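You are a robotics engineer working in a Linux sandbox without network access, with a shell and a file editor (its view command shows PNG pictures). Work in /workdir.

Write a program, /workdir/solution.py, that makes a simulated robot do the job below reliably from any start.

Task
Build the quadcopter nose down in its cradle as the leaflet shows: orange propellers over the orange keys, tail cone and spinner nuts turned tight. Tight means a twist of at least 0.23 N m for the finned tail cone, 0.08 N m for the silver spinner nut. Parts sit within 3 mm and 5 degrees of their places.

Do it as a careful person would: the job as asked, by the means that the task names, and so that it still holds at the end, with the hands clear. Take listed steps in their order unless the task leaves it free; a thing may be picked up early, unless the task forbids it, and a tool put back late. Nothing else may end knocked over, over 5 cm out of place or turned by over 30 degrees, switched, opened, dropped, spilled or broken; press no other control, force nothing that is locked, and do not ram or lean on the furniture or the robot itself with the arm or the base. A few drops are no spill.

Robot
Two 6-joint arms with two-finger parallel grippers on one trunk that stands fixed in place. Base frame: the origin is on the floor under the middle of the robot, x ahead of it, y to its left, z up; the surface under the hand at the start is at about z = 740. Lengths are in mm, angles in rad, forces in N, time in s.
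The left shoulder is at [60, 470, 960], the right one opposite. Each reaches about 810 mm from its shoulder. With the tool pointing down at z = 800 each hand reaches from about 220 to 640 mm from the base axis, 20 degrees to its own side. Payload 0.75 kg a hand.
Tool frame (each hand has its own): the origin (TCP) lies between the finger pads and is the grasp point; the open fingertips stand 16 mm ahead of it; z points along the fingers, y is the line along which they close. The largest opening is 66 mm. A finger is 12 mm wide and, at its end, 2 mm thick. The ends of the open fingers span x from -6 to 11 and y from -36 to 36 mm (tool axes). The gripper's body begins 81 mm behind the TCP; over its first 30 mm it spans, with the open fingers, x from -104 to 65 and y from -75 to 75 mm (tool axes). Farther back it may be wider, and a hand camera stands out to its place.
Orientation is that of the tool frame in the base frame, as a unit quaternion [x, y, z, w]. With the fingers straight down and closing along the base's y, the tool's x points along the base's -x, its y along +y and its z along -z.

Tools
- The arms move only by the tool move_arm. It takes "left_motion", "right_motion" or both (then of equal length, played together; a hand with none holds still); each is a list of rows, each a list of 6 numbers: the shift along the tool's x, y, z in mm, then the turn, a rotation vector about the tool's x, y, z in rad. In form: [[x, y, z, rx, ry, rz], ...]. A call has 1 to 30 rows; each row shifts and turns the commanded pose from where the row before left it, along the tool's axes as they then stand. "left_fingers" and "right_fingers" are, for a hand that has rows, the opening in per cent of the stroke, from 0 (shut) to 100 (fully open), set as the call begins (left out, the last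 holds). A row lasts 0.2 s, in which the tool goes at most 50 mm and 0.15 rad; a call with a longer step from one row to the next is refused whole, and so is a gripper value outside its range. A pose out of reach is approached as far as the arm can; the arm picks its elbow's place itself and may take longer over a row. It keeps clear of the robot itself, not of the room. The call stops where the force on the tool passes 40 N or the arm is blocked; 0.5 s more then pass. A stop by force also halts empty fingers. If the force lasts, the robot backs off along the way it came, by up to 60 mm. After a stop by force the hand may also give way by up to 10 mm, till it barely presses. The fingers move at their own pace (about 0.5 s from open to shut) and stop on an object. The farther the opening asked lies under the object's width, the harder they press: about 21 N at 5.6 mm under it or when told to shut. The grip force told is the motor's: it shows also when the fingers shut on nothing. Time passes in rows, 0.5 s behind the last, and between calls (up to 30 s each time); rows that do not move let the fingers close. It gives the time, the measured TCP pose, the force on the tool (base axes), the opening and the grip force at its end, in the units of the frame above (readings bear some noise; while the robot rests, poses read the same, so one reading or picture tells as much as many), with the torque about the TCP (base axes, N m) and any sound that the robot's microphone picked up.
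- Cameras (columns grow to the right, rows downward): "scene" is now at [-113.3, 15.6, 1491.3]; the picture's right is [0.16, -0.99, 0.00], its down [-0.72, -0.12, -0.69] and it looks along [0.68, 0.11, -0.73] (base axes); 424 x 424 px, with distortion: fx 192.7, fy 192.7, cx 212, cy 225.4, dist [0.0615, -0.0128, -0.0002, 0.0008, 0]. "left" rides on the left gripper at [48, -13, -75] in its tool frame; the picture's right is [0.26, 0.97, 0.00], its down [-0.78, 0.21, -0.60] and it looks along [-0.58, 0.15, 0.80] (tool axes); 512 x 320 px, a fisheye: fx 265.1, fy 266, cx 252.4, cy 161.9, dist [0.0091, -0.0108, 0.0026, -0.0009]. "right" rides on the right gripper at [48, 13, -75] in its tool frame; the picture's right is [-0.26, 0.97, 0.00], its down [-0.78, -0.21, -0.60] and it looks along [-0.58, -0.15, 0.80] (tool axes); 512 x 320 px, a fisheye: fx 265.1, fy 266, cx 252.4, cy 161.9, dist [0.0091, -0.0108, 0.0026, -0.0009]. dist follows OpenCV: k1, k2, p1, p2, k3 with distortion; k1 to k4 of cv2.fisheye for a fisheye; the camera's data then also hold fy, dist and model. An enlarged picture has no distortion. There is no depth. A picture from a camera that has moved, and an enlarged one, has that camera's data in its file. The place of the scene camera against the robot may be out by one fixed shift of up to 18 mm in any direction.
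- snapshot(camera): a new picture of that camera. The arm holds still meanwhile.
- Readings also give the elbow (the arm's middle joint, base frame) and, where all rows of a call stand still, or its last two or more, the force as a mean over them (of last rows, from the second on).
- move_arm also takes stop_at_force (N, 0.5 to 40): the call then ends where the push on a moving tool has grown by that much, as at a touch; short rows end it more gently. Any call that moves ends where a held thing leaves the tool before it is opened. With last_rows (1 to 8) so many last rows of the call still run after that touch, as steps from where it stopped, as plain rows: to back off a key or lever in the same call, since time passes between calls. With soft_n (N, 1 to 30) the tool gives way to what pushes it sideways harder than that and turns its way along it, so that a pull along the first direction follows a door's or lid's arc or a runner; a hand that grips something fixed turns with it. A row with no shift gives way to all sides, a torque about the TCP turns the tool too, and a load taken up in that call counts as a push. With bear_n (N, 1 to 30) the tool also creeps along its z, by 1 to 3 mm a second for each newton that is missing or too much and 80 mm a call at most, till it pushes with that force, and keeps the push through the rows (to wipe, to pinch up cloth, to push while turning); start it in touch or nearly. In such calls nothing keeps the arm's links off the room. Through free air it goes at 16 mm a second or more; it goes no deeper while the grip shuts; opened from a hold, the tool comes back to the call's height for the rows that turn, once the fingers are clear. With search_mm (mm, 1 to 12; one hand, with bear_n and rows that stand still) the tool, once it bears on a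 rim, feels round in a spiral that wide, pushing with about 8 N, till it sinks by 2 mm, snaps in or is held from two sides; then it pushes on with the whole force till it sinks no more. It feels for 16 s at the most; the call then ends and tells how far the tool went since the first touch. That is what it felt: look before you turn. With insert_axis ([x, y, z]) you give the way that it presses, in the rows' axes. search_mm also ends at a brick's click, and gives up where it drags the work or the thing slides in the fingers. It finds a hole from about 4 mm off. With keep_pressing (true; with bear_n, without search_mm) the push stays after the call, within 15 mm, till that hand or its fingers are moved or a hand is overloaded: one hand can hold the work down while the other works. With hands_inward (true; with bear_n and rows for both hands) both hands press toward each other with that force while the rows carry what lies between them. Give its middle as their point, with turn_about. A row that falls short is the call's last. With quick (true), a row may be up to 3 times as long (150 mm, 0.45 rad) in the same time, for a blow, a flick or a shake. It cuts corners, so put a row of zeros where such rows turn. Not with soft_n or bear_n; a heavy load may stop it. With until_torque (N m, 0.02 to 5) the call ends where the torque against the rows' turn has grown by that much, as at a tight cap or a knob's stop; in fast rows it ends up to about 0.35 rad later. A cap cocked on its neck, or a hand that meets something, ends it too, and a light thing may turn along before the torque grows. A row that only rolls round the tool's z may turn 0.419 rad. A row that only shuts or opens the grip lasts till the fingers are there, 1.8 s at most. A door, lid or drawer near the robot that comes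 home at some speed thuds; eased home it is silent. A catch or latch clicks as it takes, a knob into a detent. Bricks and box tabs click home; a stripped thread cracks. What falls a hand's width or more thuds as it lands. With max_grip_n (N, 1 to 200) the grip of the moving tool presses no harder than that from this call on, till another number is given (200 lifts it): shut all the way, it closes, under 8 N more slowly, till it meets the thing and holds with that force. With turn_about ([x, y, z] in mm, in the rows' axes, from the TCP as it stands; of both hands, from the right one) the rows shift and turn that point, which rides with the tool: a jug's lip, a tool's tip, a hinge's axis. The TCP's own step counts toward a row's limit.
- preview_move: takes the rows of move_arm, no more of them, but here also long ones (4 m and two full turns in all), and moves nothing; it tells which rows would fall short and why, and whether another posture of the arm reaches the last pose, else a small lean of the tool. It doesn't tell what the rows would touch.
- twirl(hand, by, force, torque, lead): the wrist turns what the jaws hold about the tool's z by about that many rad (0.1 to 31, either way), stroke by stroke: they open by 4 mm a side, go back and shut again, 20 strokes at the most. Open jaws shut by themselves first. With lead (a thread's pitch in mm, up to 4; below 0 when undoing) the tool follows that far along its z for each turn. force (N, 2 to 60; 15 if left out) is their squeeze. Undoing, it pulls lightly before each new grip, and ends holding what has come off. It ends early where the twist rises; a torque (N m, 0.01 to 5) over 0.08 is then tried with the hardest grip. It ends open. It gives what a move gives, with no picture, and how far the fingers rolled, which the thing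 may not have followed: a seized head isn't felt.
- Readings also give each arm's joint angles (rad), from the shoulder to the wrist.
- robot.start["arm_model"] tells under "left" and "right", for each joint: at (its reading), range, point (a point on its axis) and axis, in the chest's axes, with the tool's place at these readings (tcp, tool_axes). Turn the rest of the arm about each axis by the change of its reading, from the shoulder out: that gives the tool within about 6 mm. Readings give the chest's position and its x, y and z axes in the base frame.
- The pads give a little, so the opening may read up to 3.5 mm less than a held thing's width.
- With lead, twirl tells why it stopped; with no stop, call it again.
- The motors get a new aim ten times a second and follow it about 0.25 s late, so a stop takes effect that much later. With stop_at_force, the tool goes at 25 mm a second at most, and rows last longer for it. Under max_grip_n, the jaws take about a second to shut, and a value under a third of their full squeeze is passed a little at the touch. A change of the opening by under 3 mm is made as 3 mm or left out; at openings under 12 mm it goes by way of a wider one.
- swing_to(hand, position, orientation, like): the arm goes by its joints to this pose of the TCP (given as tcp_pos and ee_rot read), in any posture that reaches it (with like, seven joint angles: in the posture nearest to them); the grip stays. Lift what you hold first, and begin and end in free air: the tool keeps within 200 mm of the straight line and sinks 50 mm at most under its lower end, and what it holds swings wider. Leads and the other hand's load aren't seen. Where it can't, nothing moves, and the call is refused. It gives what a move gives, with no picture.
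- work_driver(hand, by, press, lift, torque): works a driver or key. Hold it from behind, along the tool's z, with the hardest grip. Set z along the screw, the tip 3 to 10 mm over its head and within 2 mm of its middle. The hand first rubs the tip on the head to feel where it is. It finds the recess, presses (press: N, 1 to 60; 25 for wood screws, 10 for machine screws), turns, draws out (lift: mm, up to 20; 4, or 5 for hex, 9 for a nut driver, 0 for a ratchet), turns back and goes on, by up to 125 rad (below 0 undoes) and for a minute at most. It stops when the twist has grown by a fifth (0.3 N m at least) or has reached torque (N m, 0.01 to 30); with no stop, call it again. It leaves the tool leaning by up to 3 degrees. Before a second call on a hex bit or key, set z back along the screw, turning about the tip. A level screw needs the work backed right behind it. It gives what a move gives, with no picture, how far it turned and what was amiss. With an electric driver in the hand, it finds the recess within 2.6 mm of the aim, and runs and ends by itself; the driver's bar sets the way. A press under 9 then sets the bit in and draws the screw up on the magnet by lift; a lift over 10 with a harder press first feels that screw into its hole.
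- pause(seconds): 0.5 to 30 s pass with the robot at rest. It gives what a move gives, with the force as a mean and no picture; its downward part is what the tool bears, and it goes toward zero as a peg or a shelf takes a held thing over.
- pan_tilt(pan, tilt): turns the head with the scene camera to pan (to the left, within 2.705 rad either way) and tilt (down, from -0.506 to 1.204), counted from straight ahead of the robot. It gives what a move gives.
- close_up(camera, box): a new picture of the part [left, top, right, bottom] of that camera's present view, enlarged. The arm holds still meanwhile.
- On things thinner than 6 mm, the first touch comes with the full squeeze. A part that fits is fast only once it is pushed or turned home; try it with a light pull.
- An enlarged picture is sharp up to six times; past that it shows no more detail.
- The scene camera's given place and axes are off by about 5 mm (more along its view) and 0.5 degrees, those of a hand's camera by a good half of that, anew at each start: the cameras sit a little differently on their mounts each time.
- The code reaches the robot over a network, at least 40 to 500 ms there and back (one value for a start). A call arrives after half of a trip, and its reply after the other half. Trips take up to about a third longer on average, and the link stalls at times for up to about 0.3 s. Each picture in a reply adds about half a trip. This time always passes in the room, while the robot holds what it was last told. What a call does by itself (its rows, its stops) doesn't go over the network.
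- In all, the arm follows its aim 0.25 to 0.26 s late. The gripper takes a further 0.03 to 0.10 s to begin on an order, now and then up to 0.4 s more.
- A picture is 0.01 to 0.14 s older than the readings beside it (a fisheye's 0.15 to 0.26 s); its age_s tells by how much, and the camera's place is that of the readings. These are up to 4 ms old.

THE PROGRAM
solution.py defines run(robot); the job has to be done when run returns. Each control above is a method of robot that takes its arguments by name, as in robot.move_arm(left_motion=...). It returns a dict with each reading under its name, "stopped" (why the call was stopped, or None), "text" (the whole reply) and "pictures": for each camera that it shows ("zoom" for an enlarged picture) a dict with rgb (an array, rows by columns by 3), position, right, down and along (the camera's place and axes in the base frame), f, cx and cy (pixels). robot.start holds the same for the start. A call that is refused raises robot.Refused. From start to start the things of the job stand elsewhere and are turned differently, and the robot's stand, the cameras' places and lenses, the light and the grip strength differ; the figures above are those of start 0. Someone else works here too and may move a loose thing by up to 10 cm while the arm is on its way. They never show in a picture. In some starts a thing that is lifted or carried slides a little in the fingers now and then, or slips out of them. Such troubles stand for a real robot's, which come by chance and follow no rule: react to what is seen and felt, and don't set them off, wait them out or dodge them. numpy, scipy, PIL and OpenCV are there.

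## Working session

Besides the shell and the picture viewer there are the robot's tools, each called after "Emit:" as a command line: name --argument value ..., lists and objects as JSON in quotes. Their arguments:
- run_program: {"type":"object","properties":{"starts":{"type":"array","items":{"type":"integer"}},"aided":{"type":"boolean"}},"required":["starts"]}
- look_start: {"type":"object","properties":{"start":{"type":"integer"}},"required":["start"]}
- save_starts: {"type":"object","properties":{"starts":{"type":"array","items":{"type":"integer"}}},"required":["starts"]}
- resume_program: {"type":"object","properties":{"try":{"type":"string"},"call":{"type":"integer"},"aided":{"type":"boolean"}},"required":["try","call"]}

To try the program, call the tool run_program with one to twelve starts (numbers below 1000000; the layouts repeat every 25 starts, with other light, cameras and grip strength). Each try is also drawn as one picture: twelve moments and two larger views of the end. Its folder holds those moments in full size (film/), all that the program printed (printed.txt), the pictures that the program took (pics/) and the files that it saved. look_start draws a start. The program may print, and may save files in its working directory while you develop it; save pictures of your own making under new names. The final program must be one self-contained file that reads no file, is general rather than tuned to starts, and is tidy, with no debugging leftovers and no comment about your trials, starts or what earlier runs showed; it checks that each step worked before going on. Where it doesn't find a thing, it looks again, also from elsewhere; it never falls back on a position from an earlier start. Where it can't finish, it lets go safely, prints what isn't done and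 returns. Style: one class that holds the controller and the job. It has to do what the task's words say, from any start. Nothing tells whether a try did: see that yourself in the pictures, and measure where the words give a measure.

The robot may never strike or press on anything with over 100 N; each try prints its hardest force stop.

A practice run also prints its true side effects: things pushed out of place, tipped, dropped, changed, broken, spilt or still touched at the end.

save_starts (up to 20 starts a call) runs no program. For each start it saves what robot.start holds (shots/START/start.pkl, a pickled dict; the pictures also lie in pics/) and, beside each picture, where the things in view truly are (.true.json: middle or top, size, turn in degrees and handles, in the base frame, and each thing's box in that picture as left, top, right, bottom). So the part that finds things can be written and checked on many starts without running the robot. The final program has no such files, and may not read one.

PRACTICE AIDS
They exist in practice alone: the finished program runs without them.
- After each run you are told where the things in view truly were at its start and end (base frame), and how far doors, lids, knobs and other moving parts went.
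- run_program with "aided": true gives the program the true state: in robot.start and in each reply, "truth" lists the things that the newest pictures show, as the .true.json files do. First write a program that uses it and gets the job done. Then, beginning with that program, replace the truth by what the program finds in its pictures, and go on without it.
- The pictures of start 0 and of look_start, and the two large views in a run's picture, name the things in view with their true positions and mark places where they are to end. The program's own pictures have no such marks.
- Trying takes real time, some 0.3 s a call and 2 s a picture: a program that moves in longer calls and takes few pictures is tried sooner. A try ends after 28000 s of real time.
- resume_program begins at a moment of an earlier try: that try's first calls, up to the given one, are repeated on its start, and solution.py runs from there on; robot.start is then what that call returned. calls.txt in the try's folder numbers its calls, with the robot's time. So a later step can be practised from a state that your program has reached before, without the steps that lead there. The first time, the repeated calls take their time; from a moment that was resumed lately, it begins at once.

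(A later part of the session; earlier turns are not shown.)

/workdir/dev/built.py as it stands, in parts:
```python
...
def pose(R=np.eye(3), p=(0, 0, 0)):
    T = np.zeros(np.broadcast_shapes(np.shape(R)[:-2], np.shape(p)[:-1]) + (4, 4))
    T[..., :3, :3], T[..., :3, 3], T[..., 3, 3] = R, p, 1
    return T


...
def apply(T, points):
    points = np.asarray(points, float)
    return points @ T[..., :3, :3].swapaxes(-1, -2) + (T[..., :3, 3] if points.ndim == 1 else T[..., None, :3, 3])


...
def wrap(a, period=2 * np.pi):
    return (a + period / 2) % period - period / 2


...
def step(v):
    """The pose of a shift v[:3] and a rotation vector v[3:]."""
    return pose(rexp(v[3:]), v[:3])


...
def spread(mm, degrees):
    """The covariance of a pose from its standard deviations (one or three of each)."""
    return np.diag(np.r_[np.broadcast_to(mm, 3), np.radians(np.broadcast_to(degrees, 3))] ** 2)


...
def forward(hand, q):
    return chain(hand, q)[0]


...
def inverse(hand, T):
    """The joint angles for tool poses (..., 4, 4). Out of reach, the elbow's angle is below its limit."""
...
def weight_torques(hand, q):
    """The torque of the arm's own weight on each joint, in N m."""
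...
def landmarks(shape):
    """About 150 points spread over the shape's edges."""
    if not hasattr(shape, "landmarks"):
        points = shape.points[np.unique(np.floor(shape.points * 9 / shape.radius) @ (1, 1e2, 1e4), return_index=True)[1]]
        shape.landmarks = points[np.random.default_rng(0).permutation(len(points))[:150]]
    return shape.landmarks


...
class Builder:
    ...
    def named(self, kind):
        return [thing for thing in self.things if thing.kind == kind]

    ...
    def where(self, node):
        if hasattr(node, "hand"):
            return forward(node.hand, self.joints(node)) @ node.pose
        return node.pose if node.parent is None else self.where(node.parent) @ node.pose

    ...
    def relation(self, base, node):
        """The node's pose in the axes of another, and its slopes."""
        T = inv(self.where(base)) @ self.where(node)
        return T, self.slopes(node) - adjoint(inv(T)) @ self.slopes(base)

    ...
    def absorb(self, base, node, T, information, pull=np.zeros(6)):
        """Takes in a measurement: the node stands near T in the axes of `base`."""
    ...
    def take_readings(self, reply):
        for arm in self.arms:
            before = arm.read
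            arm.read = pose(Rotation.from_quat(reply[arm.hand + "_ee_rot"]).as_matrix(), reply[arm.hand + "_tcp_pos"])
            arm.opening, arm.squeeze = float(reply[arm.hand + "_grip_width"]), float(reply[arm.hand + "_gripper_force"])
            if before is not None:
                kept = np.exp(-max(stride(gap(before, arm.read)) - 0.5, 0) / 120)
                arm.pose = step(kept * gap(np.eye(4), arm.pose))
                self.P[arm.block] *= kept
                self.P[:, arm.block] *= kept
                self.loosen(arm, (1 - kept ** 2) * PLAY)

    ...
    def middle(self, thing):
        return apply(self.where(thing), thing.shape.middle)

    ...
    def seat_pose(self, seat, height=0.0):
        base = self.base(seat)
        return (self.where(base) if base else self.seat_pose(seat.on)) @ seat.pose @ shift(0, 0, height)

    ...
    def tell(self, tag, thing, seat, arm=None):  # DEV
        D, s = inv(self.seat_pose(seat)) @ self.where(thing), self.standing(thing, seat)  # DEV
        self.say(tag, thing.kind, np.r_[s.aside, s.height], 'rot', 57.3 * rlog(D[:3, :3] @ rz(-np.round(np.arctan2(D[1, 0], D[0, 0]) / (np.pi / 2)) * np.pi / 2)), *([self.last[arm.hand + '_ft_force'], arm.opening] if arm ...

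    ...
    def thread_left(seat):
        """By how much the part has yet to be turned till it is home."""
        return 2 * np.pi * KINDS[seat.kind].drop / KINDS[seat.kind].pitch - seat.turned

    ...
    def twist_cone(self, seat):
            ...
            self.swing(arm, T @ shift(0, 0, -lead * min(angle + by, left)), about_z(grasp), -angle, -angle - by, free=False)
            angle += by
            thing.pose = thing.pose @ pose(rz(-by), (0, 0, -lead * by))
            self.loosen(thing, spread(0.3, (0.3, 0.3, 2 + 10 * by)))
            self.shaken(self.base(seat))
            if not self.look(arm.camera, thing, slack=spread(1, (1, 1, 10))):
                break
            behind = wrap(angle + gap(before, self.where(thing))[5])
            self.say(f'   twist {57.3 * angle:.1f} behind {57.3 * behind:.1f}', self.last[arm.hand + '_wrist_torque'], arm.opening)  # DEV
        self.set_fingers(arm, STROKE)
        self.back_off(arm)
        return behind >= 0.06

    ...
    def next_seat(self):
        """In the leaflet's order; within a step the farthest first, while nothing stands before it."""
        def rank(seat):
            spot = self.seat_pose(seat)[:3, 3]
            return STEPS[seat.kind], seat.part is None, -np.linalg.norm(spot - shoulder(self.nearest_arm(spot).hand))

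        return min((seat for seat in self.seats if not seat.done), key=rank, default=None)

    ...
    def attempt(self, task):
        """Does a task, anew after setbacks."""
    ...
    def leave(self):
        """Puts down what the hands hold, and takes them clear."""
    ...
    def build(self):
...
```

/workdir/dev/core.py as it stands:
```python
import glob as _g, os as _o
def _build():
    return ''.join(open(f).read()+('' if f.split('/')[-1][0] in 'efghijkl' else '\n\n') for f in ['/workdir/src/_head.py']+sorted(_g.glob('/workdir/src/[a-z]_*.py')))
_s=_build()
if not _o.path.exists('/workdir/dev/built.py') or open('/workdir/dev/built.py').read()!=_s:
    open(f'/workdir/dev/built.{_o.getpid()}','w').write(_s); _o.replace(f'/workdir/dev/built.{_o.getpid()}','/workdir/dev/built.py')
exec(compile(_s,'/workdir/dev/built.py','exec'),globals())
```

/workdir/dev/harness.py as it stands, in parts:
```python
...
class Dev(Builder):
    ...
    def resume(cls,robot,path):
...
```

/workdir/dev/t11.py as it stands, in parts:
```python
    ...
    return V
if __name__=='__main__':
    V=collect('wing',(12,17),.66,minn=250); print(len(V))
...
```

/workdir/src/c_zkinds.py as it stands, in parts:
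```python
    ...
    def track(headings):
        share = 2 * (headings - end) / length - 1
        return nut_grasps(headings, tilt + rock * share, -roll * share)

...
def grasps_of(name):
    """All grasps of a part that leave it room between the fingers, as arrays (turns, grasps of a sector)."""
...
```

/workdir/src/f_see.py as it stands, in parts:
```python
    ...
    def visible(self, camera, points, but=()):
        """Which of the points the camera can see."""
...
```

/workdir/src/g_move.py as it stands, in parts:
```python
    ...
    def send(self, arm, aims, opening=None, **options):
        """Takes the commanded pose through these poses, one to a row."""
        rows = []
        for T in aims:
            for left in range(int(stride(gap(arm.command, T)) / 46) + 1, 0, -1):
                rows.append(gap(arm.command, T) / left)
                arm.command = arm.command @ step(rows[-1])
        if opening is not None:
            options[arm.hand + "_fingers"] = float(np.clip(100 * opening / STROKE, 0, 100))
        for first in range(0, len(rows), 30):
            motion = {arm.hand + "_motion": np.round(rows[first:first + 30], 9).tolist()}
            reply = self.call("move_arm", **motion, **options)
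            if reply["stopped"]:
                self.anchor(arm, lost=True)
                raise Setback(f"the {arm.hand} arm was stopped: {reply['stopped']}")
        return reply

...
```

```bash
cd /workdir; ls dev/worlds; grep -l worlds dev/*.py; cat src/c_zkinds.py; sed -n 1,60p src/f_zfind.py
```

```text
0.pkl
1.pkl
10.pkl
11.pkl
13.pkl
14.pkl
16.pkl
17.pkl
19.pkl
2.pkl
20.pkl
21.pkl
22.pkl
23.pkl
3.pkl
4.pkl
5.pkl
6.pkl
7.pkl
8.pkl
9.pkl
dev/t24.py
dev/t25.py
dev/t26.py
dev/t27.py
# ---------------------------------------------------------------- how the parts are held and where they go

PAD_X, FINGERTIP = 3.1, 16.0      # the middle of the fingertips in the tool's axes
SPARE = 12.0      # by how much the fingers open wider than the part
LOOSE = 1.5      # the cost of a grasp that will do to carry a part, but not to fit it


def pinches(point, headings, width, depth, cost=0.0, tilts=48, frame=np.eye(3)):
    """Grasps that close level, along each heading, on a point `depth` behind the fingertips, from all round."""
    turns = frame @ rz(np.asarray(headings, float) - np.pi / 2)[:, None] @ ry(np.arange(tilts) * 2 * np.pi / tilts)
    return [(T, width, cost, depth) for T in (pose(turns, point) @ shift(-PAD_X, 0, depth - FINGERTIP)).reshape(-1, 4, 4)]


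def pokes(point):
    """Poses in which the lowest edge of the shut fingertips touches the point from above."""
    tilts = np.radians([-60, -45, -30, -15, 15, 30, 45, 60])
    edges = pose(p=np.outer(4.9 * np.sign(tilts), X) + (PAD_X, 0, FINGERTIP))
    return (pose(rz(EVERY_WAY)[:, None] @ ry(np.pi - tilts), point) @ inv(edges)).reshape(-1, 4, 4)


def nut_grasps(headings, tilts, rolls):
    turns = rz(headings) @ ry(np.radians(180 + tilts)) @ rz(np.radians(rolls))
    return pose(turns, 7.5 * Z) @ shift(-PAD_X, 0, 3 - FINGERTIP)


def nut_track(end, length, tilt, rock, roll):
    """The grasps, by heading, of a stroke in which the tool rocks and rolls."""
    def track(headings):
        share = 2 * (headings - end) / length - 1
        return nut_grasps(headings, tilt + rock * share, -roll * share)

    return track


def about_z(grasp):
    """The track of a grasp that goes round the z axis: its poses by heading."""
    return lambda headings: pose(rz(headings)) @ grasp


def kind(model, turns=1, grasps=(), **more):
    """`turns` is the part's symmetry; the grasps are those of one sector."""
    return SimpleNamespace(**{"model": model, "turns": pose(rz(np.arange(turns) * 2 * np.pi / turns)), "grasps": grasps,
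                              "swivel": np.pi, "pitch": 0, "play": 0, "flip": None, **more})


def play(point, mm, degrees):
    """The covariance of a pose that is loose about a point."""
    A = adjoint(pose(p=point))
    return A @ spread(mm, degrees) @ A.T


ACROSS = (np.pi / 2, -np.pi / 2)

# weight: its centre; rests: which of its directions may point down on the table, and stable: how many of these do
# for putting it down; lead: the point that enters first; stroke: how far above its seat that is; drop: how far above
# it the part may be let go; hover: the height above the mouth from which it comes; spins: how many ways round it fits;
# top: where to push it home; pitch: of its thread; flip: a turn that only its colours betray; keys: its orange points
KINDS = {
    "cradle": kind((cradle_model,), 2, rests=[-Z], flip=pose(rz(np.pi / 2)), keys=mirrored(circle(2.5, 7.6, 12) + 46.5 * X, 0)),
    "fuselage": kind((fuselage_model,), 2,
                     [g for z in (-16, -32, -70, -108) for g in pinches((0, 0, z), EVERY_WAY[:12], 56, 12, tilts=24)],
                     weight=(0, 0, -80), rests=[Z, Y, (0.7, 0.7, 0), (-0.7, 0.7, 0)], stable=1, lead=(0, 0, -101), stroke=28,
                     drop=2, hover=85, spins=2, top=(15, 15, 0), play=play((0, 0, -85), (0.2, 0.2, 0.4), 0.7), flip=pose(rz(np.pi / 2)),
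                     keys=mirrored([(x, y, z) for x, y in ((31, 3), (33, 1)) for z in range(-95, -60, 6)], 0, 1)),
    "wing": kind((wing_model,), 1,
                 [g for x in (-66, -58, -48, -38, -28) for g in pinches((x, 0, -18), ACROSS, 9, 3)]
                 + pinches((0, 0, 7), EVERY_WAY, 28.8, 6, 1.4, 24) + pinches((0, 0, -8), EVERY_WAY, 27.6, 6, LOOSE, 24)
                 + [g for x, z, width in ((-34, -17.3, 32), (-55, -21, 39.5))
                    for g in pinches((x, 0, z), ACROSS, width, 3, LOOSE, frame=ry(-0.167) @ rx(np.pi / 2))],
                 weight=(-20, 0, -5), rests=[(-0.092, 0.996, 0), (-0.092, -0.996, 0), (0.15, 0, -0.989)], stable=2,
                 lead=(-84.5, 0, -50.2), stroke=50.2, drop=32, hover=15, spins=1, top=(-81, 0, 0),
                 play=play((-84, 0, -25), 0.4, (0.6, 0.6, 2))),
    "pack": kind((pack_model,), 4,
                 [g for z in (12, 31, 49, 56) for g in pinches((0, 0, z), [0], 30.4, 5) + pinches((0, 0, z), [np.pi / 4], 39.7, 4, LOOSE)],
                 weight=(0, 0, 30), rests=[-Z, X, Z], stable=3, lead=(0, 0, 0), stroke=70, drop=35, hover=20, spins=4, top=(0, 0, 61.3),
                 flip=pose(rx(np.pi), 61.3 * Z)),
    "controller": kind((controller_model,), 4,
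                       pinches((0, 0, 20), [0], 27.6, 4) + pinches((0, 0, 9.5), EVERY_WAY[:6], 46, 3, LOOSE),
                       weight=(0, 0, 10), rests=[-Z, Z], stable=1, lead=(0, 0, 0), stroke=8.3, drop=0, hover=20, spins=4, top=(0, 0, 25.6)),
    "cone": kind((cone_model,), 4,
                 pinches((0, 0, 14), EVERY_WAY[:6], 55.5, 7) + pinches((0, 0, 22), EVERY_WAY[:6], 53, 6, 0.8)
                 + pinches((35, 0, 59), ACROSS, 3, 3, LOOSE),
                 weight=(0, 0, 25), rests=[-Z, (1, 1, -0.12)], stable=1, lead=(0, 0, 0), stroke=17.5, drop=3, hover=20, spins=24,
                 top=(0, 0, 55), pitch=12),
    **{colour + " propeller": kind((propeller_model, colour, hand), 2,
                                   pinches((0, 0, 3.4), [np.pi / 2], 13.7, 3) + pinches((0, 0, 6), [np.pi / 2], 13.7, 3, 1.2, 96),
                                   weight=(0, 0, 3), rests=[-Z, Z], stable=1, lead=(0, 0, 0), stroke=14.3, drop=5, hover=20,
                                   spins=24, top=(10, 0, 5))
       for colour, hand in (("orange", 1), ("white", -1))},
    "nut": kind((nut_model,), 24, pinches((0, 0, 6), [0], 16, 3) + pinches((0, 0, 8), [0], 16, 3, 0.5),
                weight=(0, 0, 7), rests=[-Z, X], stable=1, lead=(0, 0, 0), stroke=7.1, drop=4.8, hover=20, spins=24, top=(0, 0, 5),
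                pitch=0.8),
    "tray": kind((tray_model,), 2, rests=[-Z]),
    "rack": kind((rack_model,), rests=[-Z]),
    "leaflet": kind((leaflet_model,), rests=[-Z], swivel=0.4),
    "bin": kind((bin_model,), rests=[-Z], swivel=0.4),
    "spool": kind((spool_model,), 24, rests=[-Z]),
    "post": kind((post_model,))}

# Ways to hold a nut for turning, in degrees: the tool's tilt and, where the room is scant, by how much it rocks and rolls
# either way in the course of a stroke.
NUT_HOLDS = [(tilt, rock, roll) for rock, roll in itertools.product((0, 3, -3, 6, -6, 9, -9), (0, 4))
             for tilt in (0, 10, 20, 30, 36, *range(42, 73, 3)) if tilt > 40 or rock == roll == 0 for tilt in {tilt, -tilt}]
NUT_OPENING = 24.0
NUT_SLACK = 0.15      # by so much the shutting fingers may turn the nut back, onto its flats

# What there is to find, in the order of the search: how many, and which tint they have over what share of them.
STOCK = {"leaflet": (1, "pale", 0.5), "cradle": (1, "grey", 0.3), "rack": (1, "grey", 0.7), "tray": (1, "grey", 0.6),
         "bin": (1, "blue", 0.5), "spool": (1, "dark", 0.4),
         "fuselage": (1, "dark", 0.6), "pack": (1, "green", 0.15), "controller": (1, "blue", 0.4), "cone": (1, "dark", 0.7),
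         "wing": (4, "dark", 0.45), "orange propeller": (2, "orange", 0.45), "white propeller": (2, "white", 0.35),
         "nut": (4, "shiny", 0.08)}
PARTS = [name for name in STOCK if KINDS[name].grasps]
STEPS = {"fuselage": 2, "wing": 3, "pack": 4, "controller": 5, "cone": 6, "orange propeller": 7, "white propeller": 7,
         "nut": 8}      # as on the leaflet


def table_spots(pitch, reach):
    """A grid of the places (x, y) that lie within that reach of a shoulder."""
    spots = np.mgrid[205:60 + reach:pitch, 20 - reach:reach - 20:pitch].reshape(2, -1).T
    return spots[cdist(spots, [shoulder(hand)[:2] for hand in HANDS]).min(1) < reach]


def resting(name, down):
    """The pose of a part that rests on z = 0 with that direction down, and its middle over the origin."""
    shape, R = shape_of(*KINDS[name].model), aim(0, -np.asarray(down), (1, 0.001, 0.001))[:3, :3].T
    return pose(R, np.r_[-R[:2] @ shape.middle, -(shape.corners @ R[2]).min()])


@functools.cache
def grasps_of(name):
    """All grasps of a part that leave it room between the fingers, as arrays (turns, grasps of a sector)."""
    part = KINDS[name]
    poses, widths, costs, depths = map(np.array, zip(*part.grasps))
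    body, fits = gather([(shape_of(*part.model), np.eye(4))]), np.ones(len(poses), bool)
    for width in np.unique(widths):
        i = widths == width
        fits[i] = ((room(fingers_shape(round(width + 3)), poses[i], body, 1) > 0.4)
                   & (np.minimum(*(room(shape_of(palm_model, side), poses[i], body, 5) for side in (1, -1))) > 4))
        for back in (0, 12, 24, 40):
            fits[i] &= room(fingers_shape(round(min(width + SPARE, STROKE))), poses[i] @ shift(0, 0, -back), body, 3) > 2
    return SimpleNamespace(poses=part.turns[:, None] @ poses[fits], widths=widths[fits], costs=costs[fits], depths=depths[fits])

    # ---- finding

    def missing(self, kind):
        return STOCK[kind][0] - len(self.named(kind))

    @property
    def cradle(self):
        return next(iter(self.named("cradle")), None)

    def lying(self):
        """The parts that wait on the table."""
        return [thing for thing in self.things if thing.kind in PARTS and thing.parent is None and not thing.fitted]

    def middle(self, thing):
        return apply(self.where(thing), thing.shape.middle)

    def ground(self, spots, inset=0):
        """The spots (x, y), at the height of the table or of the plate that lies there."""
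        spots = np.c_[spots[:, :2], np.full(len(spots), TABLE)]
        for thing in self.things:
            if thing.kind in ("tray", "rack", "cradle"):
                plate, local = thing.shape.hulls[0], apply(inv(self.where(thing)), spots)
                spots[(np.abs(local[:, :2]) < plate.high[:2] - inset).all(1), 2] = TABLE + plate.high[2]
        return spots

    def weigh_down(self, thing):
        """Takes in that a part which lies about on the ground touches it."""
        T = self.where(thing)
        corners = apply(T, thing.shape.corners)
        heights = corners[:, 2] - self.ground(corners, 4)[:, 2]
        if heights.min() < 3:
            J = np.r_[T[2, :3], np.cross(thing.shape.corners[heights.argmin()], T[2, :3])] / 0.6
            self.absorb(self.table, thing, T, np.outer(J, J), -J * heights.min() / 0.6)

    def on_table(self, spots, inset=0):
        """Which spots are on the table, in whose middle part the cradle is fixed."""
        x, y = (spots[:, :2] - self.cradle.pose[:2, 3]).T
        return (x > inset - 275) & (np.abs(y) < 660 - inset)

    def overview(self, camera, low, high, zoom):
        """A top view of the table between two corners (x, y)."""
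        lens, size = camera.lens, np.array(camera.lens["rgb"].shape[1::-1])
        points = np.linspace(np.linspace(low, (low[0], high[1]), 9), np.linspace((high[0], low[1]), high, 9), 9)
        points = apply(inv(self.where(camera)), np.c_[points.reshape(-1, 2), np.full(81, TABLE)])
        pixels = lens_pixels(lens, points).clip(0, size)
        side = int(np.clip(size[0] * lens["f"] / (zoom * np.median(points[:, 2])), size[0] / 5, size[1]))
        starts = [np.linspace(a, b - side, int(np.ceil((b - a) / (0.94 * side)))) for a, b in zip(pixels.min(0), pixels.max(0) + 1)]
        tiles = [self.close_up(camera, corner, side) for corner in itertools.product(*starts)]
        return top_view(tiles, self.where(camera), low, high, zoom)

    def candidates(self, picture, kind):
        """The poses at which the kind matches the top view's unexplained edges best."""
        part, shape, (count, tint, share) = KINDS[kind], shape_of(*KINDS[kind].model), STOCK[kind]
        radius = shape.radius * picture.zoom
        level, window = int(np.clip(np.log2(radius / 5), 1, 3 + (radius > 100))), (int(1.5 * radius) + 4,) * 2
        spots = self.ground(table_spots(0.75 * 2 ** level / picture.zoom, 900 if kind in PARTS else 1000))
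        if kind in PARTS and self.cradle:
            spots = spots[self.on_table(spots, 10)]
        for place in (place for name, place in self.duds if name == kind):
```

```bash
cd /workdir; cat dev/t27.py; cat dev/t24.py | head -40; sed -n '/^def weight_torques/,/^def /p;/^def inverse/,/^def /p' src/a_geometry.py
```

```text
from harness import *
for n in map(int,sys.argv[1:]):
    b=Dev.resume(None,f'/workdir/dev/worlds/{n}.pkl')
    for t in b.lying():
        c=b.pick_costs(t)
        if c.min()>2.4:
            T=b.where(t); low=apply(T,t.shape.corners)[:,2].min()-b.ground(b.middle(t)[None])[0,2]
            allt=b.things; b.things=[t]; alone=b.pick_costs(t).min(); b.things=allt
            near=[(o.kind[:4],round(float(room(t.shape,T[None],gather([(o.shape,b.where(o))]),60)[0]))) for o in b.things if o is not t]
            print(n,t.kind,b.middle(t).round(),'tilt',round(np.degrees(np.arccos(T[2,2]))),'low',round(low,1),f'cost {c.min():.1f} alone {alone:.1f}','d',round(min(np.linalg.norm(b.middle(t)[:2]-shoulder(h)[:2]) for h in HANDS)),[x for x in near if x[1]<60])
from sv import *
import resource,cProfile,pstats
class Stub:
    def __init__(s,n): s.start=pickle.load(open(f'/workdir/shots/{n}/start.pkl','rb'))
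class D(Dev):
    def overview(s,camera,low,high,zoom): return top_view([make_picture(d) for d in s.sv['tiles']],told_pose(s.sv['tiles'][0]),low,high,zoom)
    def park(s,a): pass
def one(n):
    b=D(Stub(n)); b.sv=survey(n); b.scene.pose=told_pose(b.sv['tiles'][0]); t=time.process_time()
    for a in b.arms: a.read=aim((270, -430 * SIDE[a.hand], 1120), (0.25, 0, -1), -X)
    b.scan_table(); tr=b.sv['truth']; tr=list(tr.values()) if isinstance(tr,dict) else tr
    tr=[(truth_kind(x['name']),np.array(x['centre'])) for x in tr]
    bad=[(x.kind,b.middle(x).round()) for x in b.lying() if min([np.linalg.norm(c-b.middle(x)) for k,c in tr if k==x.kind],default=99)>30]
    print(n,'cpu',round(time.process_time()-t,1),'MB',resource.getrusage(0).ru_maxrss//1000,'missing',[k for k in STOCK if b.missing(k)],'bad',bad,flush=True)
    b.cradle=b.named('cradle')[0]; del b.sv; b.checkpoint('w'); os.replace('ck_w.pkl',f'/workdir/dev/worlds/{n}.pkl')
if sys.argv[1]=='p':
    cProfile.run('one(1)','/tmp/p'); pstats.Stats('/tmp/p').sort_stats('tottime').print_stats(14)
else:
    for n in map(int,sys.argv[1:]): one(n)
def inverse(hand, T):
    """The joint angles for tool poses (..., 4, 4). Out of reach, the elbow's angle is below its limit."""
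    s, upper = SIDE[hand], np.linalg.norm(UPPER_ARM)
    w = T[..., :3, 3] - T[..., :3, 2] * WRIST_TO_TCP - shoulder(hand)
    d = np.linalg.norm(w, axis=-1)
    pan, rise = np.arctan2(w[..., 1], w[..., 0]), np.arcsin(w[..., 2] / d)
    lean = np.arctan2(UPPER_ARM[2], UPPER_ARM[0]) - rise \
        - np.arccos(np.clip((upper ** 2 + d ** 2 - FOREARM ** 2) / (2 * upper * d), -1, 1))
    dip = np.arccos(np.clip((FOREARM ** 2 + d ** 2 - upper ** 2) / (2 * FOREARM * d), -1, 1)) - rise
    M = (rz(pan) @ ry(dip)).swapaxes(-1, -2) @ T[..., :3, :3] @ ry(-np.pi / 2)
    return np.stack([s * pan, lean, dip + np.pi / 2 - lean, s * np.arctan2(M[..., 1, 0], -M[..., 2, 0]),
                     np.arccos(np.clip(M[..., 0, 0], -1, 1)), s * np.arctan2(M[..., 0, 1], M[..., 0, 2])], -1)


def weight_torques(hand, q):
def weight_torques(hand, q):
    """The torque of the arm's own weight on each joint, in N m."""
    T, points, axes = chain(hand, q)
    base, elbow, wrist = points[..., 1, :], points[..., 2, :], points[..., 3, :]
    masses = ((0.8, 0.35 * base + 0.65 * elbow, 1), (0.75, 0.45 * elbow + 0.55 * wrist, 2),
              (0.85, apply(T, (-8, 0, -123)), 5))
    return sum((np.cross(p[..., None, :] - points, -Z) * axes).sum(-1) * kg * 9.81e-3 * (np.arange(6) <= last)
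               for kg, p, last in masses)
```

```bash
cd /workdir; cat > dev/mock.py <<'EOF'
"""Offline dry run: the world is what the program believes; the robot is kinematic with sag and backlash."""
from harness import *
class Refused(Exception): pass
class Mock:
    Refused=Refused
    def __init__(s,b):
        s.b=b; s.t=getattr(b,'now',0); s.cmd={}; s.q={}; s.open={}; s.force={}; s.width={}; s.tz=0
        for a in b.arms:
            s.q[a.hand]=inverse(a.hand,a.read); s.cmd[a.hand]=a.command if a.command is not None else a.read; s.open[a.hand]=a.opening; s.force[a.hand]=0; s.width[a.hand]=a.grip_width if a.held else 0
    def go(s,h):
        q=inverse(h,s.cmd[h]); q=q+SAG*weight_torques(h,q)
        s.q[h]=np.clip(s.q[h],q-FRICTION,q+FRICTION)
    def reply(s):
        r=dict(time=s.t,text='',stopped=None)
        for h in HANDS:
            T=forward(h,s.q[h]); r.update({h+'_tcp_pos':T[:3,3].tolist(),h+'_ee_rot':Rotation.from_matrix(T[:3,:3]).as_quat().tolist(),h+'_grip_width':s.open[h],h+'_gripper_force':s.force[h],h+'_ft_force':[0,0,0],h+'_wrist_torque':[0,0,s.tz]})
        return r
    def swing_to(s,hand,position,orientation,like):
        s.cmd[hand]=pose(Rotation.from_quat(orientation).as_matrix(),position); s.go(hand); s.t+=1.5; return s.reply()
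    def move_arm(s,**k):
        import json; json.dumps(k)
        for h in HANDS:
            if h+'_motion' not in k: continue
            rows=np.array(k[h+'_motion'],float); assert 1<=len(rows)<=30
            assert np.linalg.norm(rows[:,:3],axis=1).max()<=50 and np.linalg.norm(rows[:,3:],axis=1).max()<=.15,rows
            if h+'_fingers' in k:
                o=k[h+'_fingers']*STROKE/100; assert 0<=k[h+'_fingers']<=100
                s.open[h]=max(o,s.width[h]); s.force[h]=21*(o<s.width[h]+.1)
                if o>s.width[h]+1: s.width[h]=0
            for r in rows: s.cmd[h]=s.cmd[h]@step(r); s.go(h)
            s.t+=.2*len(rows)+.9
        return s.reply()
class Dry(Dev):
    verbose=0; limit=1e9; in_row=5; most=14
    def checkpoint(s,n): pass
    def look(s,camera,*things,slack=None,least=0.45):
        found=[]
        for thing in things:
            p=apply(s.where(thing),landmarks(thing.shape)); fit=None
            if s.visible(camera,p,[thing]).sum()>=12:
                s.robot.t+=.5
                T=s.relation(camera,thing)[0]
                if thing.kind=='cone' and thing.fitted:
                    seat=[x for x in s.seats if x.part is thing][0]; turned=-gap(s.seat_pose(seat),s.where(thing))[5]; over=wrap(s.thread_left(SimpleNamespace(kind='cone',turned=turned)))
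                    if over<0: thing.pose=thing.pose@pose(rz(-over)); T=s.relation(camera,thing)[0]
                s.absorb(camera,thing,T,np.linalg.inv(spread((.15,.15,.6),.3))); thing.oriented=True
                fit=SimpleNamespace(quality=.9,count=200,surprise=1)
            found.append(fit)
        return found[0]
    def grip(s,arm,thing,turn,number):
        f=s.set_fingers
        def sf(a,o,**k):
            if o==0: s.robot.width[a.hand]=grasps_of(thing.kind).widths[number]-1
            return f(a,o,**k)
        s.set_fingers=sf
        try: super().grip(arm,thing,turn,number)
        finally: del s.set_fingers
    def swing(s,arm,T,track,start,end,wait=0,drift=0*Z,**o):
        if o.get('opening')==0:
            seat=s.next_seat(); d=s.__dict__.setdefault('nuts',{}); a=d.get(seat.number,seat.turned); total=2*np.pi*6
            by=np.angle(complex(*track(start)[:2,1])/complex(*track(end)[:2,1]))-.04
            hand=np.angle(complex(*(T@track(end))[:2,1])); d[seat.number]=min(a+by,total); tight=a+by>total
            ph=(d[seat.number]+hand)%(np.pi/4)-np.pi/8
            s.robot.width[arm.hand]=14.1+(1.1*(1-abs(ph)/(np.pi/8)) if tight else s.rng.uniform(0,1.1)); s.robot.tz=.2 if tight else .05
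        return super().swing(arm,T,track,start,end,wait,drift,**o)
    def scan_table(s): pass
    def take_stock(s):
        for t in s.things: t.sure=True
def world(n):
    b=Dry.resume(None,f'/workdir/dev/worlds/{n}.pkl'); vars(b).pop('cradle',None); b.robot=Mock(b); b.seats=[]
    for t in b.things: t.oriented=True
    return b
if __name__=='__main__':
    for a in sys.argv[1:]:
        t0=time.process_time()
        if a.isdigit():
            b=world(a); b.build()
        else:
            b=Dry.resume(None,a); b.robot=Mock(b); b.ntr=0
            while b.next_seat(): b.attempt(b.advance)
            b.leave()
        print('END',a,b.robot.t,time.process_time()-t0)
EOF
cd dev; export OPENBLAS_NUM_THREADS=1; (timeout 560 python3 mock.py /workdir/runs/047_start13/ck_s12.pkl > /tmp/m1.log 2>&1 &) ; timeout 560 python3 mock.py 5 > /tmp/m5.log 2>&1; grep -v "   stroke" /tmp/m1.log | tail -40; tail -30 /tmp/m5.log
```

```text
[2361s cpu13 c1510] pick_for nut [ inf 0.53] [0.36 0.16] [ inf 1.38]
[2372s cpu13 c1514] grip nut width 16 15.0 [ 0.    0.04  0.06 -0.01 -0.01  0.  ]
[2373s cpu13 c1515] fetch right 0.42757452470596286 False
[2405s cpu13 c1521] lined nut [-0.07  0.01 27.3 ] rot [ 0.01  0.03 -0.  ] [0, 0, 0] 15.0
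[2411s cpu13 c1523]    land nut [ 0.09  0.16 12.26] rot [-0.01  0.01 -0.02] [0, 0, 0] 15.0
[2415s cpu13 c1526]    lower left -0.0 lag 0.0
[2415s cpu13 c1526] sunk nut [0.47 0.25 2.3 ] rot [-0.04  0.02 -0.19] [0, 0, 0] 15.0
[2446s cpu14 c1534] gauge True nut [0.   0.   1.55] rot [  0.   -0.  -40.3]
[2446s cpu14 c1534] arc right (-51, 0, 0) [220. 100. 180.] 40.29259121771299
[2696s cpu15 c1591]    still True [15.11 15.11 15.11 15.11 15.11 15.11 15.11] [0.2 0.2 0.2 0.2 0.2 0.2 0.2] 14.105192084108753
[2717s cpu16 c1597] gauge True nut [0. 0. 0.] rot [ 0.  0. -0.]
[2717s cpu16 c1597] SEAT 3 nut [544.52 151.24 949.45]
[2726s cpu16 c1599] pick_for nut [7.86 1.86] [ 0.06 12.05] [9.07  inf]
[2735s cpu16 c1603] grip nut width 16 15.0 [ 0.16  0.17  0.04 -0.04  0.01  0.01]
[2737s cpu16 c1604] fetch left 0.6441597083630977 False
[2737s cpu17 c1604]   NO ROUTE left [ 0.38  0.34  1.68  1.29  0.6  -1.6 ] strain 0.3214146138307958 room [14.09 20.58]
[2769s cpu18 c1610] lined nut [-0.04  0.03 27.41] rot [ 0.03 -0.02  0.01] [0, 0, 0] 15.0
[2776s cpu18 c1612]    land nut [-0.06  0.11 12.04] rot [0.   0.01 0.01] [0, 0, 0] 15.0
[2780s cpu18 c1615]    lower left -0.4 lag 0.0
[2780s cpu18 c1615] sunk nut [-0.3   0.46  1.91] rot [0.04 0.11 0.09] [0, 0, 0] 15.0
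[2813s cpu18 c1623] gauge True nut [-0.   -0.    1.11] rot [  0.    -0.   -40.02]
[2813s cpu19 c1623] arc left (-30, 0, 0) [455. 315. 385.] 40.021067003798564
[3039s cpu19 c1670]    still True [14.67 15.09 15.1  14.85 14.85 14.85 14.85] [0.05 0.05 0.05 0.2  0.2  0.2  0.2 ] 14.129553792475704
[3063s cpu20 c1676] gauge True nut [0. 0. 0.] rot [ 0. -0.  0.]
[3063s cpu20 c1676] SEAT 6 nut [437.79  47.58 948.55]
Setback: no hand gets at the nut.
[3068s cpu20 c1677] SETBACK RuntimeError('no hand gets at the nut') pick_for:2110 < fetch:2143 < fit:2309 < install:2638 < install:80 < advance:2718
[3076s cpu20 c1679] SEAT 6 nut [437.7   47.44 948.69]
[3081s cpu21 c1680] pick_for nut [ inf 2.04] [0.03 0.16] [ inf 8.49]
[3089s cpu21 c1684] grip nut width 16 15.0 [ 0.01 -0.11  0.07  0.02  0.   -0.  ]
[3091s cpu21 c1685] fetch right 0.15318485410985377 False
[3097s cpu21 c1686] lined nut [ 0.01 -0.04 27.29] rot [-0.02 -0.02 -0.  ] [0, 0, 0] 15.0
[3104s cpu21 c1688]    land nut [ 0.09  0.15 11.52] rot [0.03 0.04 0.02] [0, 0, 0] 15.0
[3107s cpu21 c1690]    lower left 0.5 lag 0.0
[3107s cpu21 c1690] sunk nut [-0.15  0.29  2.83] rot [ 0.1   0.12 -0.08] [0, 0, 0] 15.0
[3132s cpu22 c1697] gauge True nut [-0.    0.    2.19] rot [ -0.    -0.   -40.19]
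[3132s cpu22 c1697] arc left (-20, 0, 0) [297.5 147.5 222.5] 40.190261045414445
[3357s cpu23 c1742]    still True [14.77 14.66 14.34 14.67 14.67 14.67 14.67] [0.05 0.05 0.05 0.2  0.2  0.2  0.2 ] 14.177249105349132
[3380s cpu23 c1748] gauge True nut [-0.  0.  0.] rot [ 0. -0.  0.]
END /workdir/runs/047_start13/ck_s12.pkl 3399.2999999999997 23.308648950000002
[2431s cpu49 c692] sunk nut [-0.02 -0.15  2.24] rot [-0.01 -0.01 -0.08] [0, 0, 0] 15.0
[2465s cpu50 c700] gauge True nut [0.   0.   1.48] rot [ -0.    -0.   -40.18]
[2465s cpu50 c700] arc right (0, 0, 0) [157.5    0.    26.25] 40.17613962765227
[2492s cpu50 c705]    stroke 2120 [-0.14  0.39 -0.24] 14.488842237473667 [0, 0, 0.05] [] astray [-0.01  0.01 -2.26]
[2505s cpu51 c707]    stroke 1963 [-0.18  0.41 -0.25] 14.89733628886154 [0, 0, 0.05] [] astray [-0.01  0.01 -2.26]
[2518s cpu51 c709]    stroke 1806 [-0.2   0.43 -0.27] 15.035460171793218 [0, 0, 0.05] [] astray [-0.01  0.01 -2.26]
[2532s cpu51 c711]    stroke 1649 [-0.23  0.45 -0.28] 14.89092191141373 [0, 0, 0.05] [] astray [-0.01  0.01 -2.26]
[2545s cpu51 c713]    stroke 1493 [-0.25  0.46 -0.28] 14.829484118947024 [0, 0, 0.05] [] astray [-0.01  0.01 -2.26]
[2557s cpu51 c715]    stroke 1336 [-0.26  0.48 -0.29] 14.59754181555161 [0, 0, 0.05] [] astray [-0.01  0.01 -2.26]
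[2571s cpu51 c717]    stroke 1179 [-0.28  0.49 -0.29] 14.444988940445583 [0, 0, 0.05] [] astray [-0.01  0.01 -2.26]
[2584s cpu51 c719]    stroke 1022 [-0.29  0.5  -0.29] 14.48479500672508 [0, 0, 0.05] [] astray [-0.01  0.01 -2.26]
[2597s cpu51 c721]    stroke 865 [-0.3   0.51 -0.29] 14.535397167114432 [0, 0, 0.05] [] astray [-0.01  0.01 -2.26]
[2611s cpu51 c723]    stroke 708 [-0.31  0.52 -0.3 ] 14.418005213789993 [0, 0, 0.05] [] astray [-0.01  0.01 -2.26]
[2623s cpu51 c725]    stroke 551 [-0.31  0.53 -0.3 ] 14.813424973328376 [0, 0, 0.05] [] astray [-0.01  0.01 -2.26]
[2636s cpu51 c727]    stroke 395 [-0.32  0.53 -0.3 ] 15.08126042894974 [0, 0, 0.05] [] astray [-0.01  0.01 -2.26]
[2650s cpu51 c729]    stroke 238 [-0.34  0.55 -0.29] 15.13080953564627 [0, 0, 0.05] [] astray [-0.01  0.01 -2.26]
[2655s cpu51 c731]    stroke 87 [-0.25  0.62 -0.8 ] 14.487618663018226 [0, 0, 0.05] [] astray [-0.01  0.01 -2.26]
[2661s cpu51 c733]    stroke 53 [-0.26  0.62 -0.86] 15.077208612369079 [0, 0, 0.05] [] astray [-0.01  0.01 -2.26]
[2667s cpu51 c735]    stroke 19 [-0.26  0.61 -0.91] 14.303286652882374 [0, 0, 0.05] [] astray [-0.01  0.01 -2.26]
[2673s cpu51 c737]    stroke -15 [-0.27  0.61 -0.96] 14.837699533704596 [0, 0, 0.2] [] astray [-0.01  0.01 -2.26]
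[2679s cpu51 c739]    stroke -48 [-0.27  0.6  -1.  ] 14.837699533704596 [0, 0, 0.2] [] astray [-0.01  0.01 -2.26]
[2685s cpu51 c741]    stroke -82 [-0.26  0.63 -1.02] 14.837699533704596 [0, 0, 0.2] [] astray [-0.01  0.01 -2.26]
[2690s cpu51 c743]    stroke -105 [-0.27  0.59 -1.05] 14.837699533704596 [0, 0, 0.2] [] astray [-0.01  0.01 -2.26]
[2696s cpu51 c745]    stroke -139 [-0.28  0.59 -1.08] 14.837699533704596 [0, 0, 0.2] [] astray [-0.01  0.01 -2.26]
[2702s cpu51 c747]    stroke -173 [-0.26  0.62 -1.09] 14.837699533704596 [0, 0, 0.2] [] astray [-0.01  0.01 -2.26]
[2708s cpu51 c749]    stroke -196 [-0.28  0.59 -1.11] 14.837699533704596 [0, 0, 0.2] [] astray [-0.01  0.01 -2.26]
[2708s cpu51 c749]    still True [14.84 14.84 14.84 14.84 14.84 14.84 14.84] [0.2 0.2 0.2 0.2 0.2 0.2 0.2] 14.303286652882374
[2734s cpu52 c755] gauge True nut [0. 0. 0.] rot [ 0. -0.  0.]
The quadcopter is built.
END 5 2744.999999999996 51.448194715999996
```

```bash
cd /workdir/dev; export OPENBLAS_NUM_THREADS=1; mkdir -p /tmp/mk; ls worlds | sed 's/.pkl//' | grep -vx 5 | xargs -P2 -I{} sh -c 'timeout 300 python3 mock.py {} > /tmp/mk/{}.log 2>&1' & sleep 575; cd /tmp/mk; for f in *.log; do echo "== $f $(tail -2 $f | tr '\n' ' ')"; grep -h "SETBACK\|Error" $f | cut -c1-170 | head -8; done
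```

```text
== 0.log                                                                         ^^^^^^^^^^^^^^^^^^^^^^ KeyError: 'stop' 
[1295s cpu50 c405] SETBACK RuntimeError('no way is found to hold the nut for its seat') fetch:2157 < fit:2309 < install:2638 < install:80 < advance:2718
[1300s cpu55 c406] SETBACK RuntimeError('no way is found to hold the nut for its seat') fetch:2157 < fit:2309 < install:2638 < install:80 < advance:2718
[1300s cpu60 c406] SETBACK RuntimeError('no way is found to hold the nut for its seat') fetch:2157 < fit:2309 < install:2638 < install:80 < advance:2718
[1300s cpu65 c406] SETBACK RuntimeError('no way is found to hold the nut for its seat') fetch:2157 < fit:2309 < install:2638 < install:80 < advance:2718
[1300s cpu71 c406] SETBACK RuntimeError('no way is found to hold the nut for its seat') fetch:2157 < fit:2309 < install:2638 < install:80 < advance:2718
[1300s cpu76 c406] SETBACK RuntimeError('no way is found to hold the nut for its seat') fetch:2157 < fit:2309 < install:2638 < install:80 < advance:2718
RuntimeError: no way is found to hold the nut for its seat
    if s.ntr>getattr(s,'most',25) or s.setbacks>=getattr(s,'in_row',9): raise KeyError('stop')
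== 1.log                                                                         ^^^^^^^^^^^^^^^^^^^^^^ KeyError: 'stop' 
[100s cpu9 c32] SETBACK RuntimeError('no place is found for the nut') move_aside:2172 < clear_site:2628 < install:2637 < install:80 < advance:2718
[100s cpu14 c32] SETBACK RuntimeError('no place is found for the nut') move_aside:2172 < install:2633 < install:80 < advance:2718
[100s cpu18 c32] SETBACK RuntimeError('no place is found for the nut') move_aside:2172 < install:2633 < install:80 < advance:2718
[100s cpu22 c32] SETBACK RuntimeError('no place is found for the nut') move_aside:2172 < install:2633 < install:80 < advance:2718
[100s cpu26 c32] SETBACK RuntimeError('no place is found for the nut') move_aside:2172 < install:2633 < install:80 < advance:2718
[100s cpu31 c32] SETBACK RuntimeError('no place is found for the nut') move_aside:2172 < install:2633 < install:80 < advance:2718
RuntimeError: no place is found for the nut
    if s.ntr>getattr(s,'most',25) or s.setbacks>=getattr(s,'in_row',9): raise KeyError('stop')
== 10.log The quadcopter is built. END 10 2768.9 68.103926761 
== 11.log The quadcopter is built. END 11 3019.600000000002 73.705434893 
== 13.log The quadcopter is built. END 13 3243.6999999999985 71.91490699500001 
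== 14.log The quadcopter is built. END 14 2977.999999999995 59.351217822 
== 16.log The quadcopter is built. END 16 3116.500000000011 59.822404825 
== 17.log The quadcopter is built. END 17 2846.0000000000014 56.334083366 
== 19.log The quadcopter is built. END 19 2917.299999999998 57.554291395999996 
== 2.log The quadcopter is built. END 2 2934.9999999999964 66.803469191 
== 20.log The quadcopter is built. END 20 3001.8999999999983 68.98735532699999 
== 21.log The quadcopter is built. END 21 3365.4000000000015 77.409752579 
== 22.log The quadcopter is built. END 22 3056.6000000000013 72.06731928100001 
== 23.log The quadcopter is built. END 23 3079.2000000000007 58.400378122999996 
== 3.log The quadcopter is built. END 3 2862.2 69.087455675 
[97s cpu13 c33] SETBACK RuntimeError('no place is found for the nut') move_aside:2172 < clear_site:2628 < install:2637 < install:80 < advance:2718
== 4.log The quadcopter is built. END 4 2998.599999999996 54.363384129 
== 6.log [2774s cpu66 c809]    stroke -173 [ 0.64  0.71 -0.2 ] 14.846225172041615 [0, 0, 0.2] [] astray [-0.08  0.01 -2.24] [2774s cpu66 c809]    still True [14.42 14.85 14.85 14.85 14.85 14.85 14.85] [0.05 0.2  0.2  0.2  0.2  0.2  0.2 ] 14.107720648732025 
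== 7.log                                                                         ^^^^^^^^^^^^^^^^^^^^^^ KeyError: 'stop' 
[110s cpu10 c34] SETBACK RuntimeError('no place is found for the nut') move_aside:2172 < clear_site:2628 < install:2637 < install:80 < advance:2718
[115s cpu14 c35] SETBACK RuntimeError('no place is found for the nut') move_aside:2172 < install:2633 < install:80 < advance:2718
[115s cpu19 c35] SETBACK RuntimeError('no place is found for the nut') move_aside:2172 < install:2633 < install:80 < advance:2718
[115s cpu24 c35] SETBACK RuntimeError('no place is found for the nut') move_aside:2172 < install:2633 < install:80 < advance:2718
[115s cpu28 c35] SETBACK RuntimeError('no place is found for the nut') move_aside:2172 < install:2633 < install:80 < advance:2718
[115s cpu33 c35] SETBACK RuntimeError('no place is found for the nut') move_aside:2172 < install:2633 < install:80 < advance:2718
RuntimeError: no place is found for the nut
    if s.ntr>getattr(s,'most',25) or s.setbacks>=getattr(s,'in_row',9): raise KeyError('stop')
== 8.log [93s cpu5 c26]    lower left 0.4 lag 0.0 [95s cpu7 c28] move_aside nut [ 327.52 -165.56  747.9 ] 
```

```bash
cd /tmp/mk; grep -v "stroke\|twist" 1.log | head -20; echo; grep -v "stroke\|twist" 7.log | head -14; echo;  grep -B14 -m1 SETBACK 0.log; grep -B8 -A8 -m1 SETBACK 3.log
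```

```text
[57s cpu2 c14] SEAT 0 fuselage [ 481.96 -110.94  924.47]
[57s cpu3 c14] move_aside orange propeller [ 493.63 -346.49  744.35]
[61s cpu4 c15] pick_for orange propeller [ inf 7.09] [4.18 4.2 ] [  inf 13.04]
[71s cpu4 c19] grip orange propeller width 13.7 12.7 [ 0.  0. -0.  0. -0. -0.]
[84s cpu4 c24]    lower left 0.4 lag 0.0
[87s cpu5 c26] move_aside nut [ 339.97 -307.68  747.38]
[89s cpu9 c27] pick_for nut [ inf 0.99] [2.61 2.61] [  inf 50.99]
[98s cpu9 c31] grip nut width 16 15.0 [-0.41 -0.1  -0.11  0.03 -0.03 -0.04]
Setback: no place is found for the nut.
[100s cpu9 c32] SETBACK RuntimeError('no place is found for the nut') move_aside:2172 < clear_site:2628 < install:2637 < install:80 < advance:2718
[100s cpu9 c32] SEAT 0 fuselage [ 480.08 -112.99  927.56]
[100s cpu9 c32] move_aside nut [ 338.77 -308.26  800.54]
Setback: no place is found for the nut.
[100s cpu14 c32] SETBACK RuntimeError('no place is found for the nut') move_aside:2172 < install:2633 < install:80 < advance:2718
[100s cpu14 c32] SEAT 0 fuselage [ 480.08 -112.99  927.56]
[100s cpu14 c32] move_aside nut [ 338.77 -308.26  800.54]
Setback: no place is found for the nut.
[100s cpu18 c32] SETBACK RuntimeError('no place is found for the nut') move_aside:2172 < install:2633 < install:80 < advance:2718
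[100s cpu19 c32] SEAT 0 fuselage [ 480.08 -112.99  927.56]
[100s cpu19 c32] move_aside nut [ 338.77 -308.26  800.54]

[68s cpu2 c16] SEAT 0 fuselage [428.52 -42.27 924.56]
[68s cpu4 c16] move_aside wing [438.35 255.35 749.18]
[71s cpu4 c17] pick_for wing [2.89  inf] [4.7  4.66] [7.61  inf]
[81s cpu5 c21] grip wing width 28.8 27.8 [-0.03  0.14 -0.09 -0.02 -0.01 -0.  ]
[92s cpu5 c26]    lower left 0.4 lag 0.1
[95s cpu5 c28] move_aside nut [ 279.29 -377.49  747.84]
[99s cpu10 c29] pick_for nut [ inf 0.63] [2.62 2.44] [  inf 50.63]
[108s cpu10 c33] grip nut width 16 15.0 [-0.03  0.05 -0.01 -0.01 -0.    0.  ]
Setback: no place is found for the nut.
[110s cpu10 c34] SETBACK RuntimeError('no place is found for the nut') move_aside:2172 < clear_site:2628 < install:2637 < install:80 < advance:2718
[115s cpu10 c35] SEAT 0 fuselage [426.4  -43.18 929.19]
[115s cpu10 c35] move_aside nut [ 277.5  -377.99  801.38]
Setback: no place is found for the nut.
[115s cpu14 c35] SETBACK RuntimeError('no place is found for the nut') move_aside:2172 < install:2633 < install:80 < advance:2718

[1295s cpu49 c405]   swap inf relay inf
[1295s cpu49 c405] fetch right inf False
[1295s cpu49 c405]   swap inf relay inf
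[1295s cpu49 c405] fetch right inf False
[1295s cpu49 c405]   swap inf relay inf
[1295s cpu49 c405] fetch right inf False
[1295s cpu50 c405]   swap inf relay inf
[1295s cpu50 c405] fetch right inf False
[1295s cpu50 c405]   swap inf relay inf
[1295s cpu50 c405] fetch right inf False
[1295s cpu50 c405]   swap inf relay inf
[1295s cpu50 c405] fetch right inf False
[1295s cpu50 c405]   swap inf relay inf
Setback: no way is found to hold the nut for its seat.
[1295s cpu50 c405] SETBACK RuntimeError('no way is found to hold the nut for its seat') fetch:2157 < fit:2309 < install:2638 < install:80 < advance:2718
[54s cpu3 c14] move_aside nut [ 531.55 -380.77  748.82]
[62s cpu8 c16] pick_for nut [ inf 1.15] [2.61 2.38] [ inf 3.53]
[70s cpu8 c20] grip nut width 16 15.0 [ 0.02 -0.66 -0.01  0.04 -0.    0.07]
[80s cpu8 c25]    lower left 0.4 lag 0.0
[83s cpu8 c27] move_aside nut [ 349.6  -174.62  747.83]
[86s cpu12 c28] pick_for nut [7.66 0.99] [2.62 2.61] [11.92 11.59]
[95s cpu12 c32] grip nut width 16 15.0 [-0.02  0.   -0.03  0.   -0.    0.  ]
Setback: no place is found for the nut.
[97s cpu13 c33] SETBACK RuntimeError('no place is found for the nut') move_aside:2172 < clear_site:2628 < install:2637 < install:80 < advance:2718
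[97s cpu13 c33] SEAT 0 fuselage [496.83 -10.31 928.55]
[97s cpu13 c33] move_aside nut [ 349.17 -174.84  800.64]
[115s cpu17 c37]    lower left 0.4 lag 0.0
[121s cpu19 c40] pick_for fuselage [inf 0.1] [0.23 0.21] [ inf 3.43]
[131s cpu19 c44] grip fuselage width 56 55.0 [-0.   -0.03  0.01  0.03  0.   -0.02]
[133s cpu19 c45] fetch right inf False
[133s cpu19 c45]   swap 1.4759710996884245 relay inf
[159s cpu20 c52] grip fuselage width 56 55.0 [ 0.03  0.14  0.08 -0.01  0.01 -0.01]
```

```bash
cd /workdir/dev; export OPENBLAS_NUM_THREADS=1; cat > t45.py <<'EOF'
from mock import *
for n in (0,1,3,7):
    b=world(n)
    print(n,[(b.middle(t).round(),b.where(t)[:3,2].round(1)) for t in b.named('nut')])
EOF
python3 t45.py; sed -n '/^def nut_model/,/^def /p;/^def controller_model/,/^def /p;/^def cone_model/,/^def /p' ../src/c_parts.py; cd /tmp/mk; for f in 6 8 9; do echo "== $f $(tail -2 $f.log | tr '\n' ' ')"; grep -h "SETBACK\|Error" $f.log | cut -c1-170 | head -3; done
```

```text
0 [(array([ 603., -344.,  748.]), array([ 0.8, -0.5, -0.1])), (array([324., 120., 748.]), array([-0.5,  0.9, -0. ])), (array([ 403., -320.,  748.]), array([0., 0., 1.])), (array([ 418., -258.,  748.]), array([-1. , -0.1, -0. ]))]
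1 [(array([ 412., -251.,  749.]), array([0.1, 0.2, 1. ])), (array([ 338., -305.,  747.]), array([ 0.1,  1. , -0. ])), (array([ 750., -371.,  749.]), array([0., 0., 1.])), (array([ 365., -246.,  750.]), array([ 0., -0.,  1.]))]
3 [(array([424.,  80., 749.]), array([0., 0., 1.])), (array([ 349., -120.,  748.]), array([-0.9, -0.3, -0.1])), (array([ 532., -381.,  749.]), array([ 0.1, -0. ,  1. ])), (array([ 348., -173.,  748.]), array([-0.2,  1. , -0. ]))]
7 [(array([ 248., -124.,  748.]), array([-0.1,  1. , -0. ])), (array([ 280., -380.,  748.]), array([-0.8,  0.6, -0.1])), (array([ 263., -310.,  748.]), array([ 0.2, -0. ,  1. ])), (array([ 424., -537.,  747.]), array([-1. , -0.1,  0. ]))]
def controller_model(plug=14.46, disc_foot=8.26, disc=23.07, disc_top=10.54, board=13.79, low_board=15.69,
                     board_foot=23.22, board_top=24.65, bolt_at=11.27, bolt=2.18, bolt_top=25.46, chip=6.37):
    bolts = [solid(lathe([(bolt, disc_top), (bolt, bolt_top)], 12, (bolt_at, bolt_at, 0)), "gold")]
    return ([solid(box(plug, plug, (0, disc_foot)), "black"),
             solid(lathe([(disc, disc_foot), (disc, disc_top)], 48), "blue"),
             solid(box(board, board, (low_board, low_board + 1.2)), "blue"),
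             solid(box(board - 2, board - 2, (low_board, board_foot)), None, drawn=False),
             solid(box(board, board, (board_foot, board_top)), "blue")] + round_about(bolts, 4),
            [outline(circle(chip, board_top + 1.0, 4), Z, "black")])


def cone_model(r0=27.75, r1=27.83, r2=25.78, r3=20.17, r4=11.03, top=54.99, fin=1.54, root_foot=27.65, root_top=49.62,
def cone_model(r0=27.75, r1=27.83, r2=25.78, r3=20.17, r4=11.03, top=54.99, fin=1.54, root_foot=27.65, root_top=49.62,
               span=43.65, tip_foot=50.06, tip_top=69.68, knee=33.1, knee_top=69.77):
    blade = [(23, fin, root_foot), (span, fin, tip_foot), (span, fin, tip_top), (knee, fin, knee_top), (12, fin, root_top)]
    return ([solid(lathe([(r0, 0), (r1, 12), (r2, 26), (r3, 42), (r4, top)], 48), "dark")]
            + round_about([solid(mirrored(blade, 1), "dark")], 4), [])


def propeller_model(colour, hand, hub=6.85, top=6.16, bore=2.87, level=3.02, tip=38.1, half0=2.39, half1=4.34,
def nut_model(grip=8.03, grip_top=9.16, r1=7.58, r2=7.3, r3=5.39, r4=2.34, top=18.0):
    return [solid(lathe([(grip, 0), (grip, grip_top)]), "steel"),
            solid(lathe([(r1, grip_top), (r2, 11.5), (r3, 14.7), (r4, 17), (0.6, top)]), "steel", 50)], []


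def tray_model():
== 6 The quadcopter is built. END 6 3146.4999999999986 69.348620705 
== 8 [1037s cpu39 c329] gauge True white propeller [0. 0. 0.] rot [ 0.   -0.   -0.01] [1037s cpu39 c329] SEAT 8 orange propeller [480.5    5.99 943.22] 
== 9 [548s cpu25 c166]    land wing [ 0.    0.05 54.75] rot [ 0.04 -0.03 -0.  ] [0, 0, 0] 8.0 [552s cpu25 c169]    lower left -0.7 lag 0.0 
```

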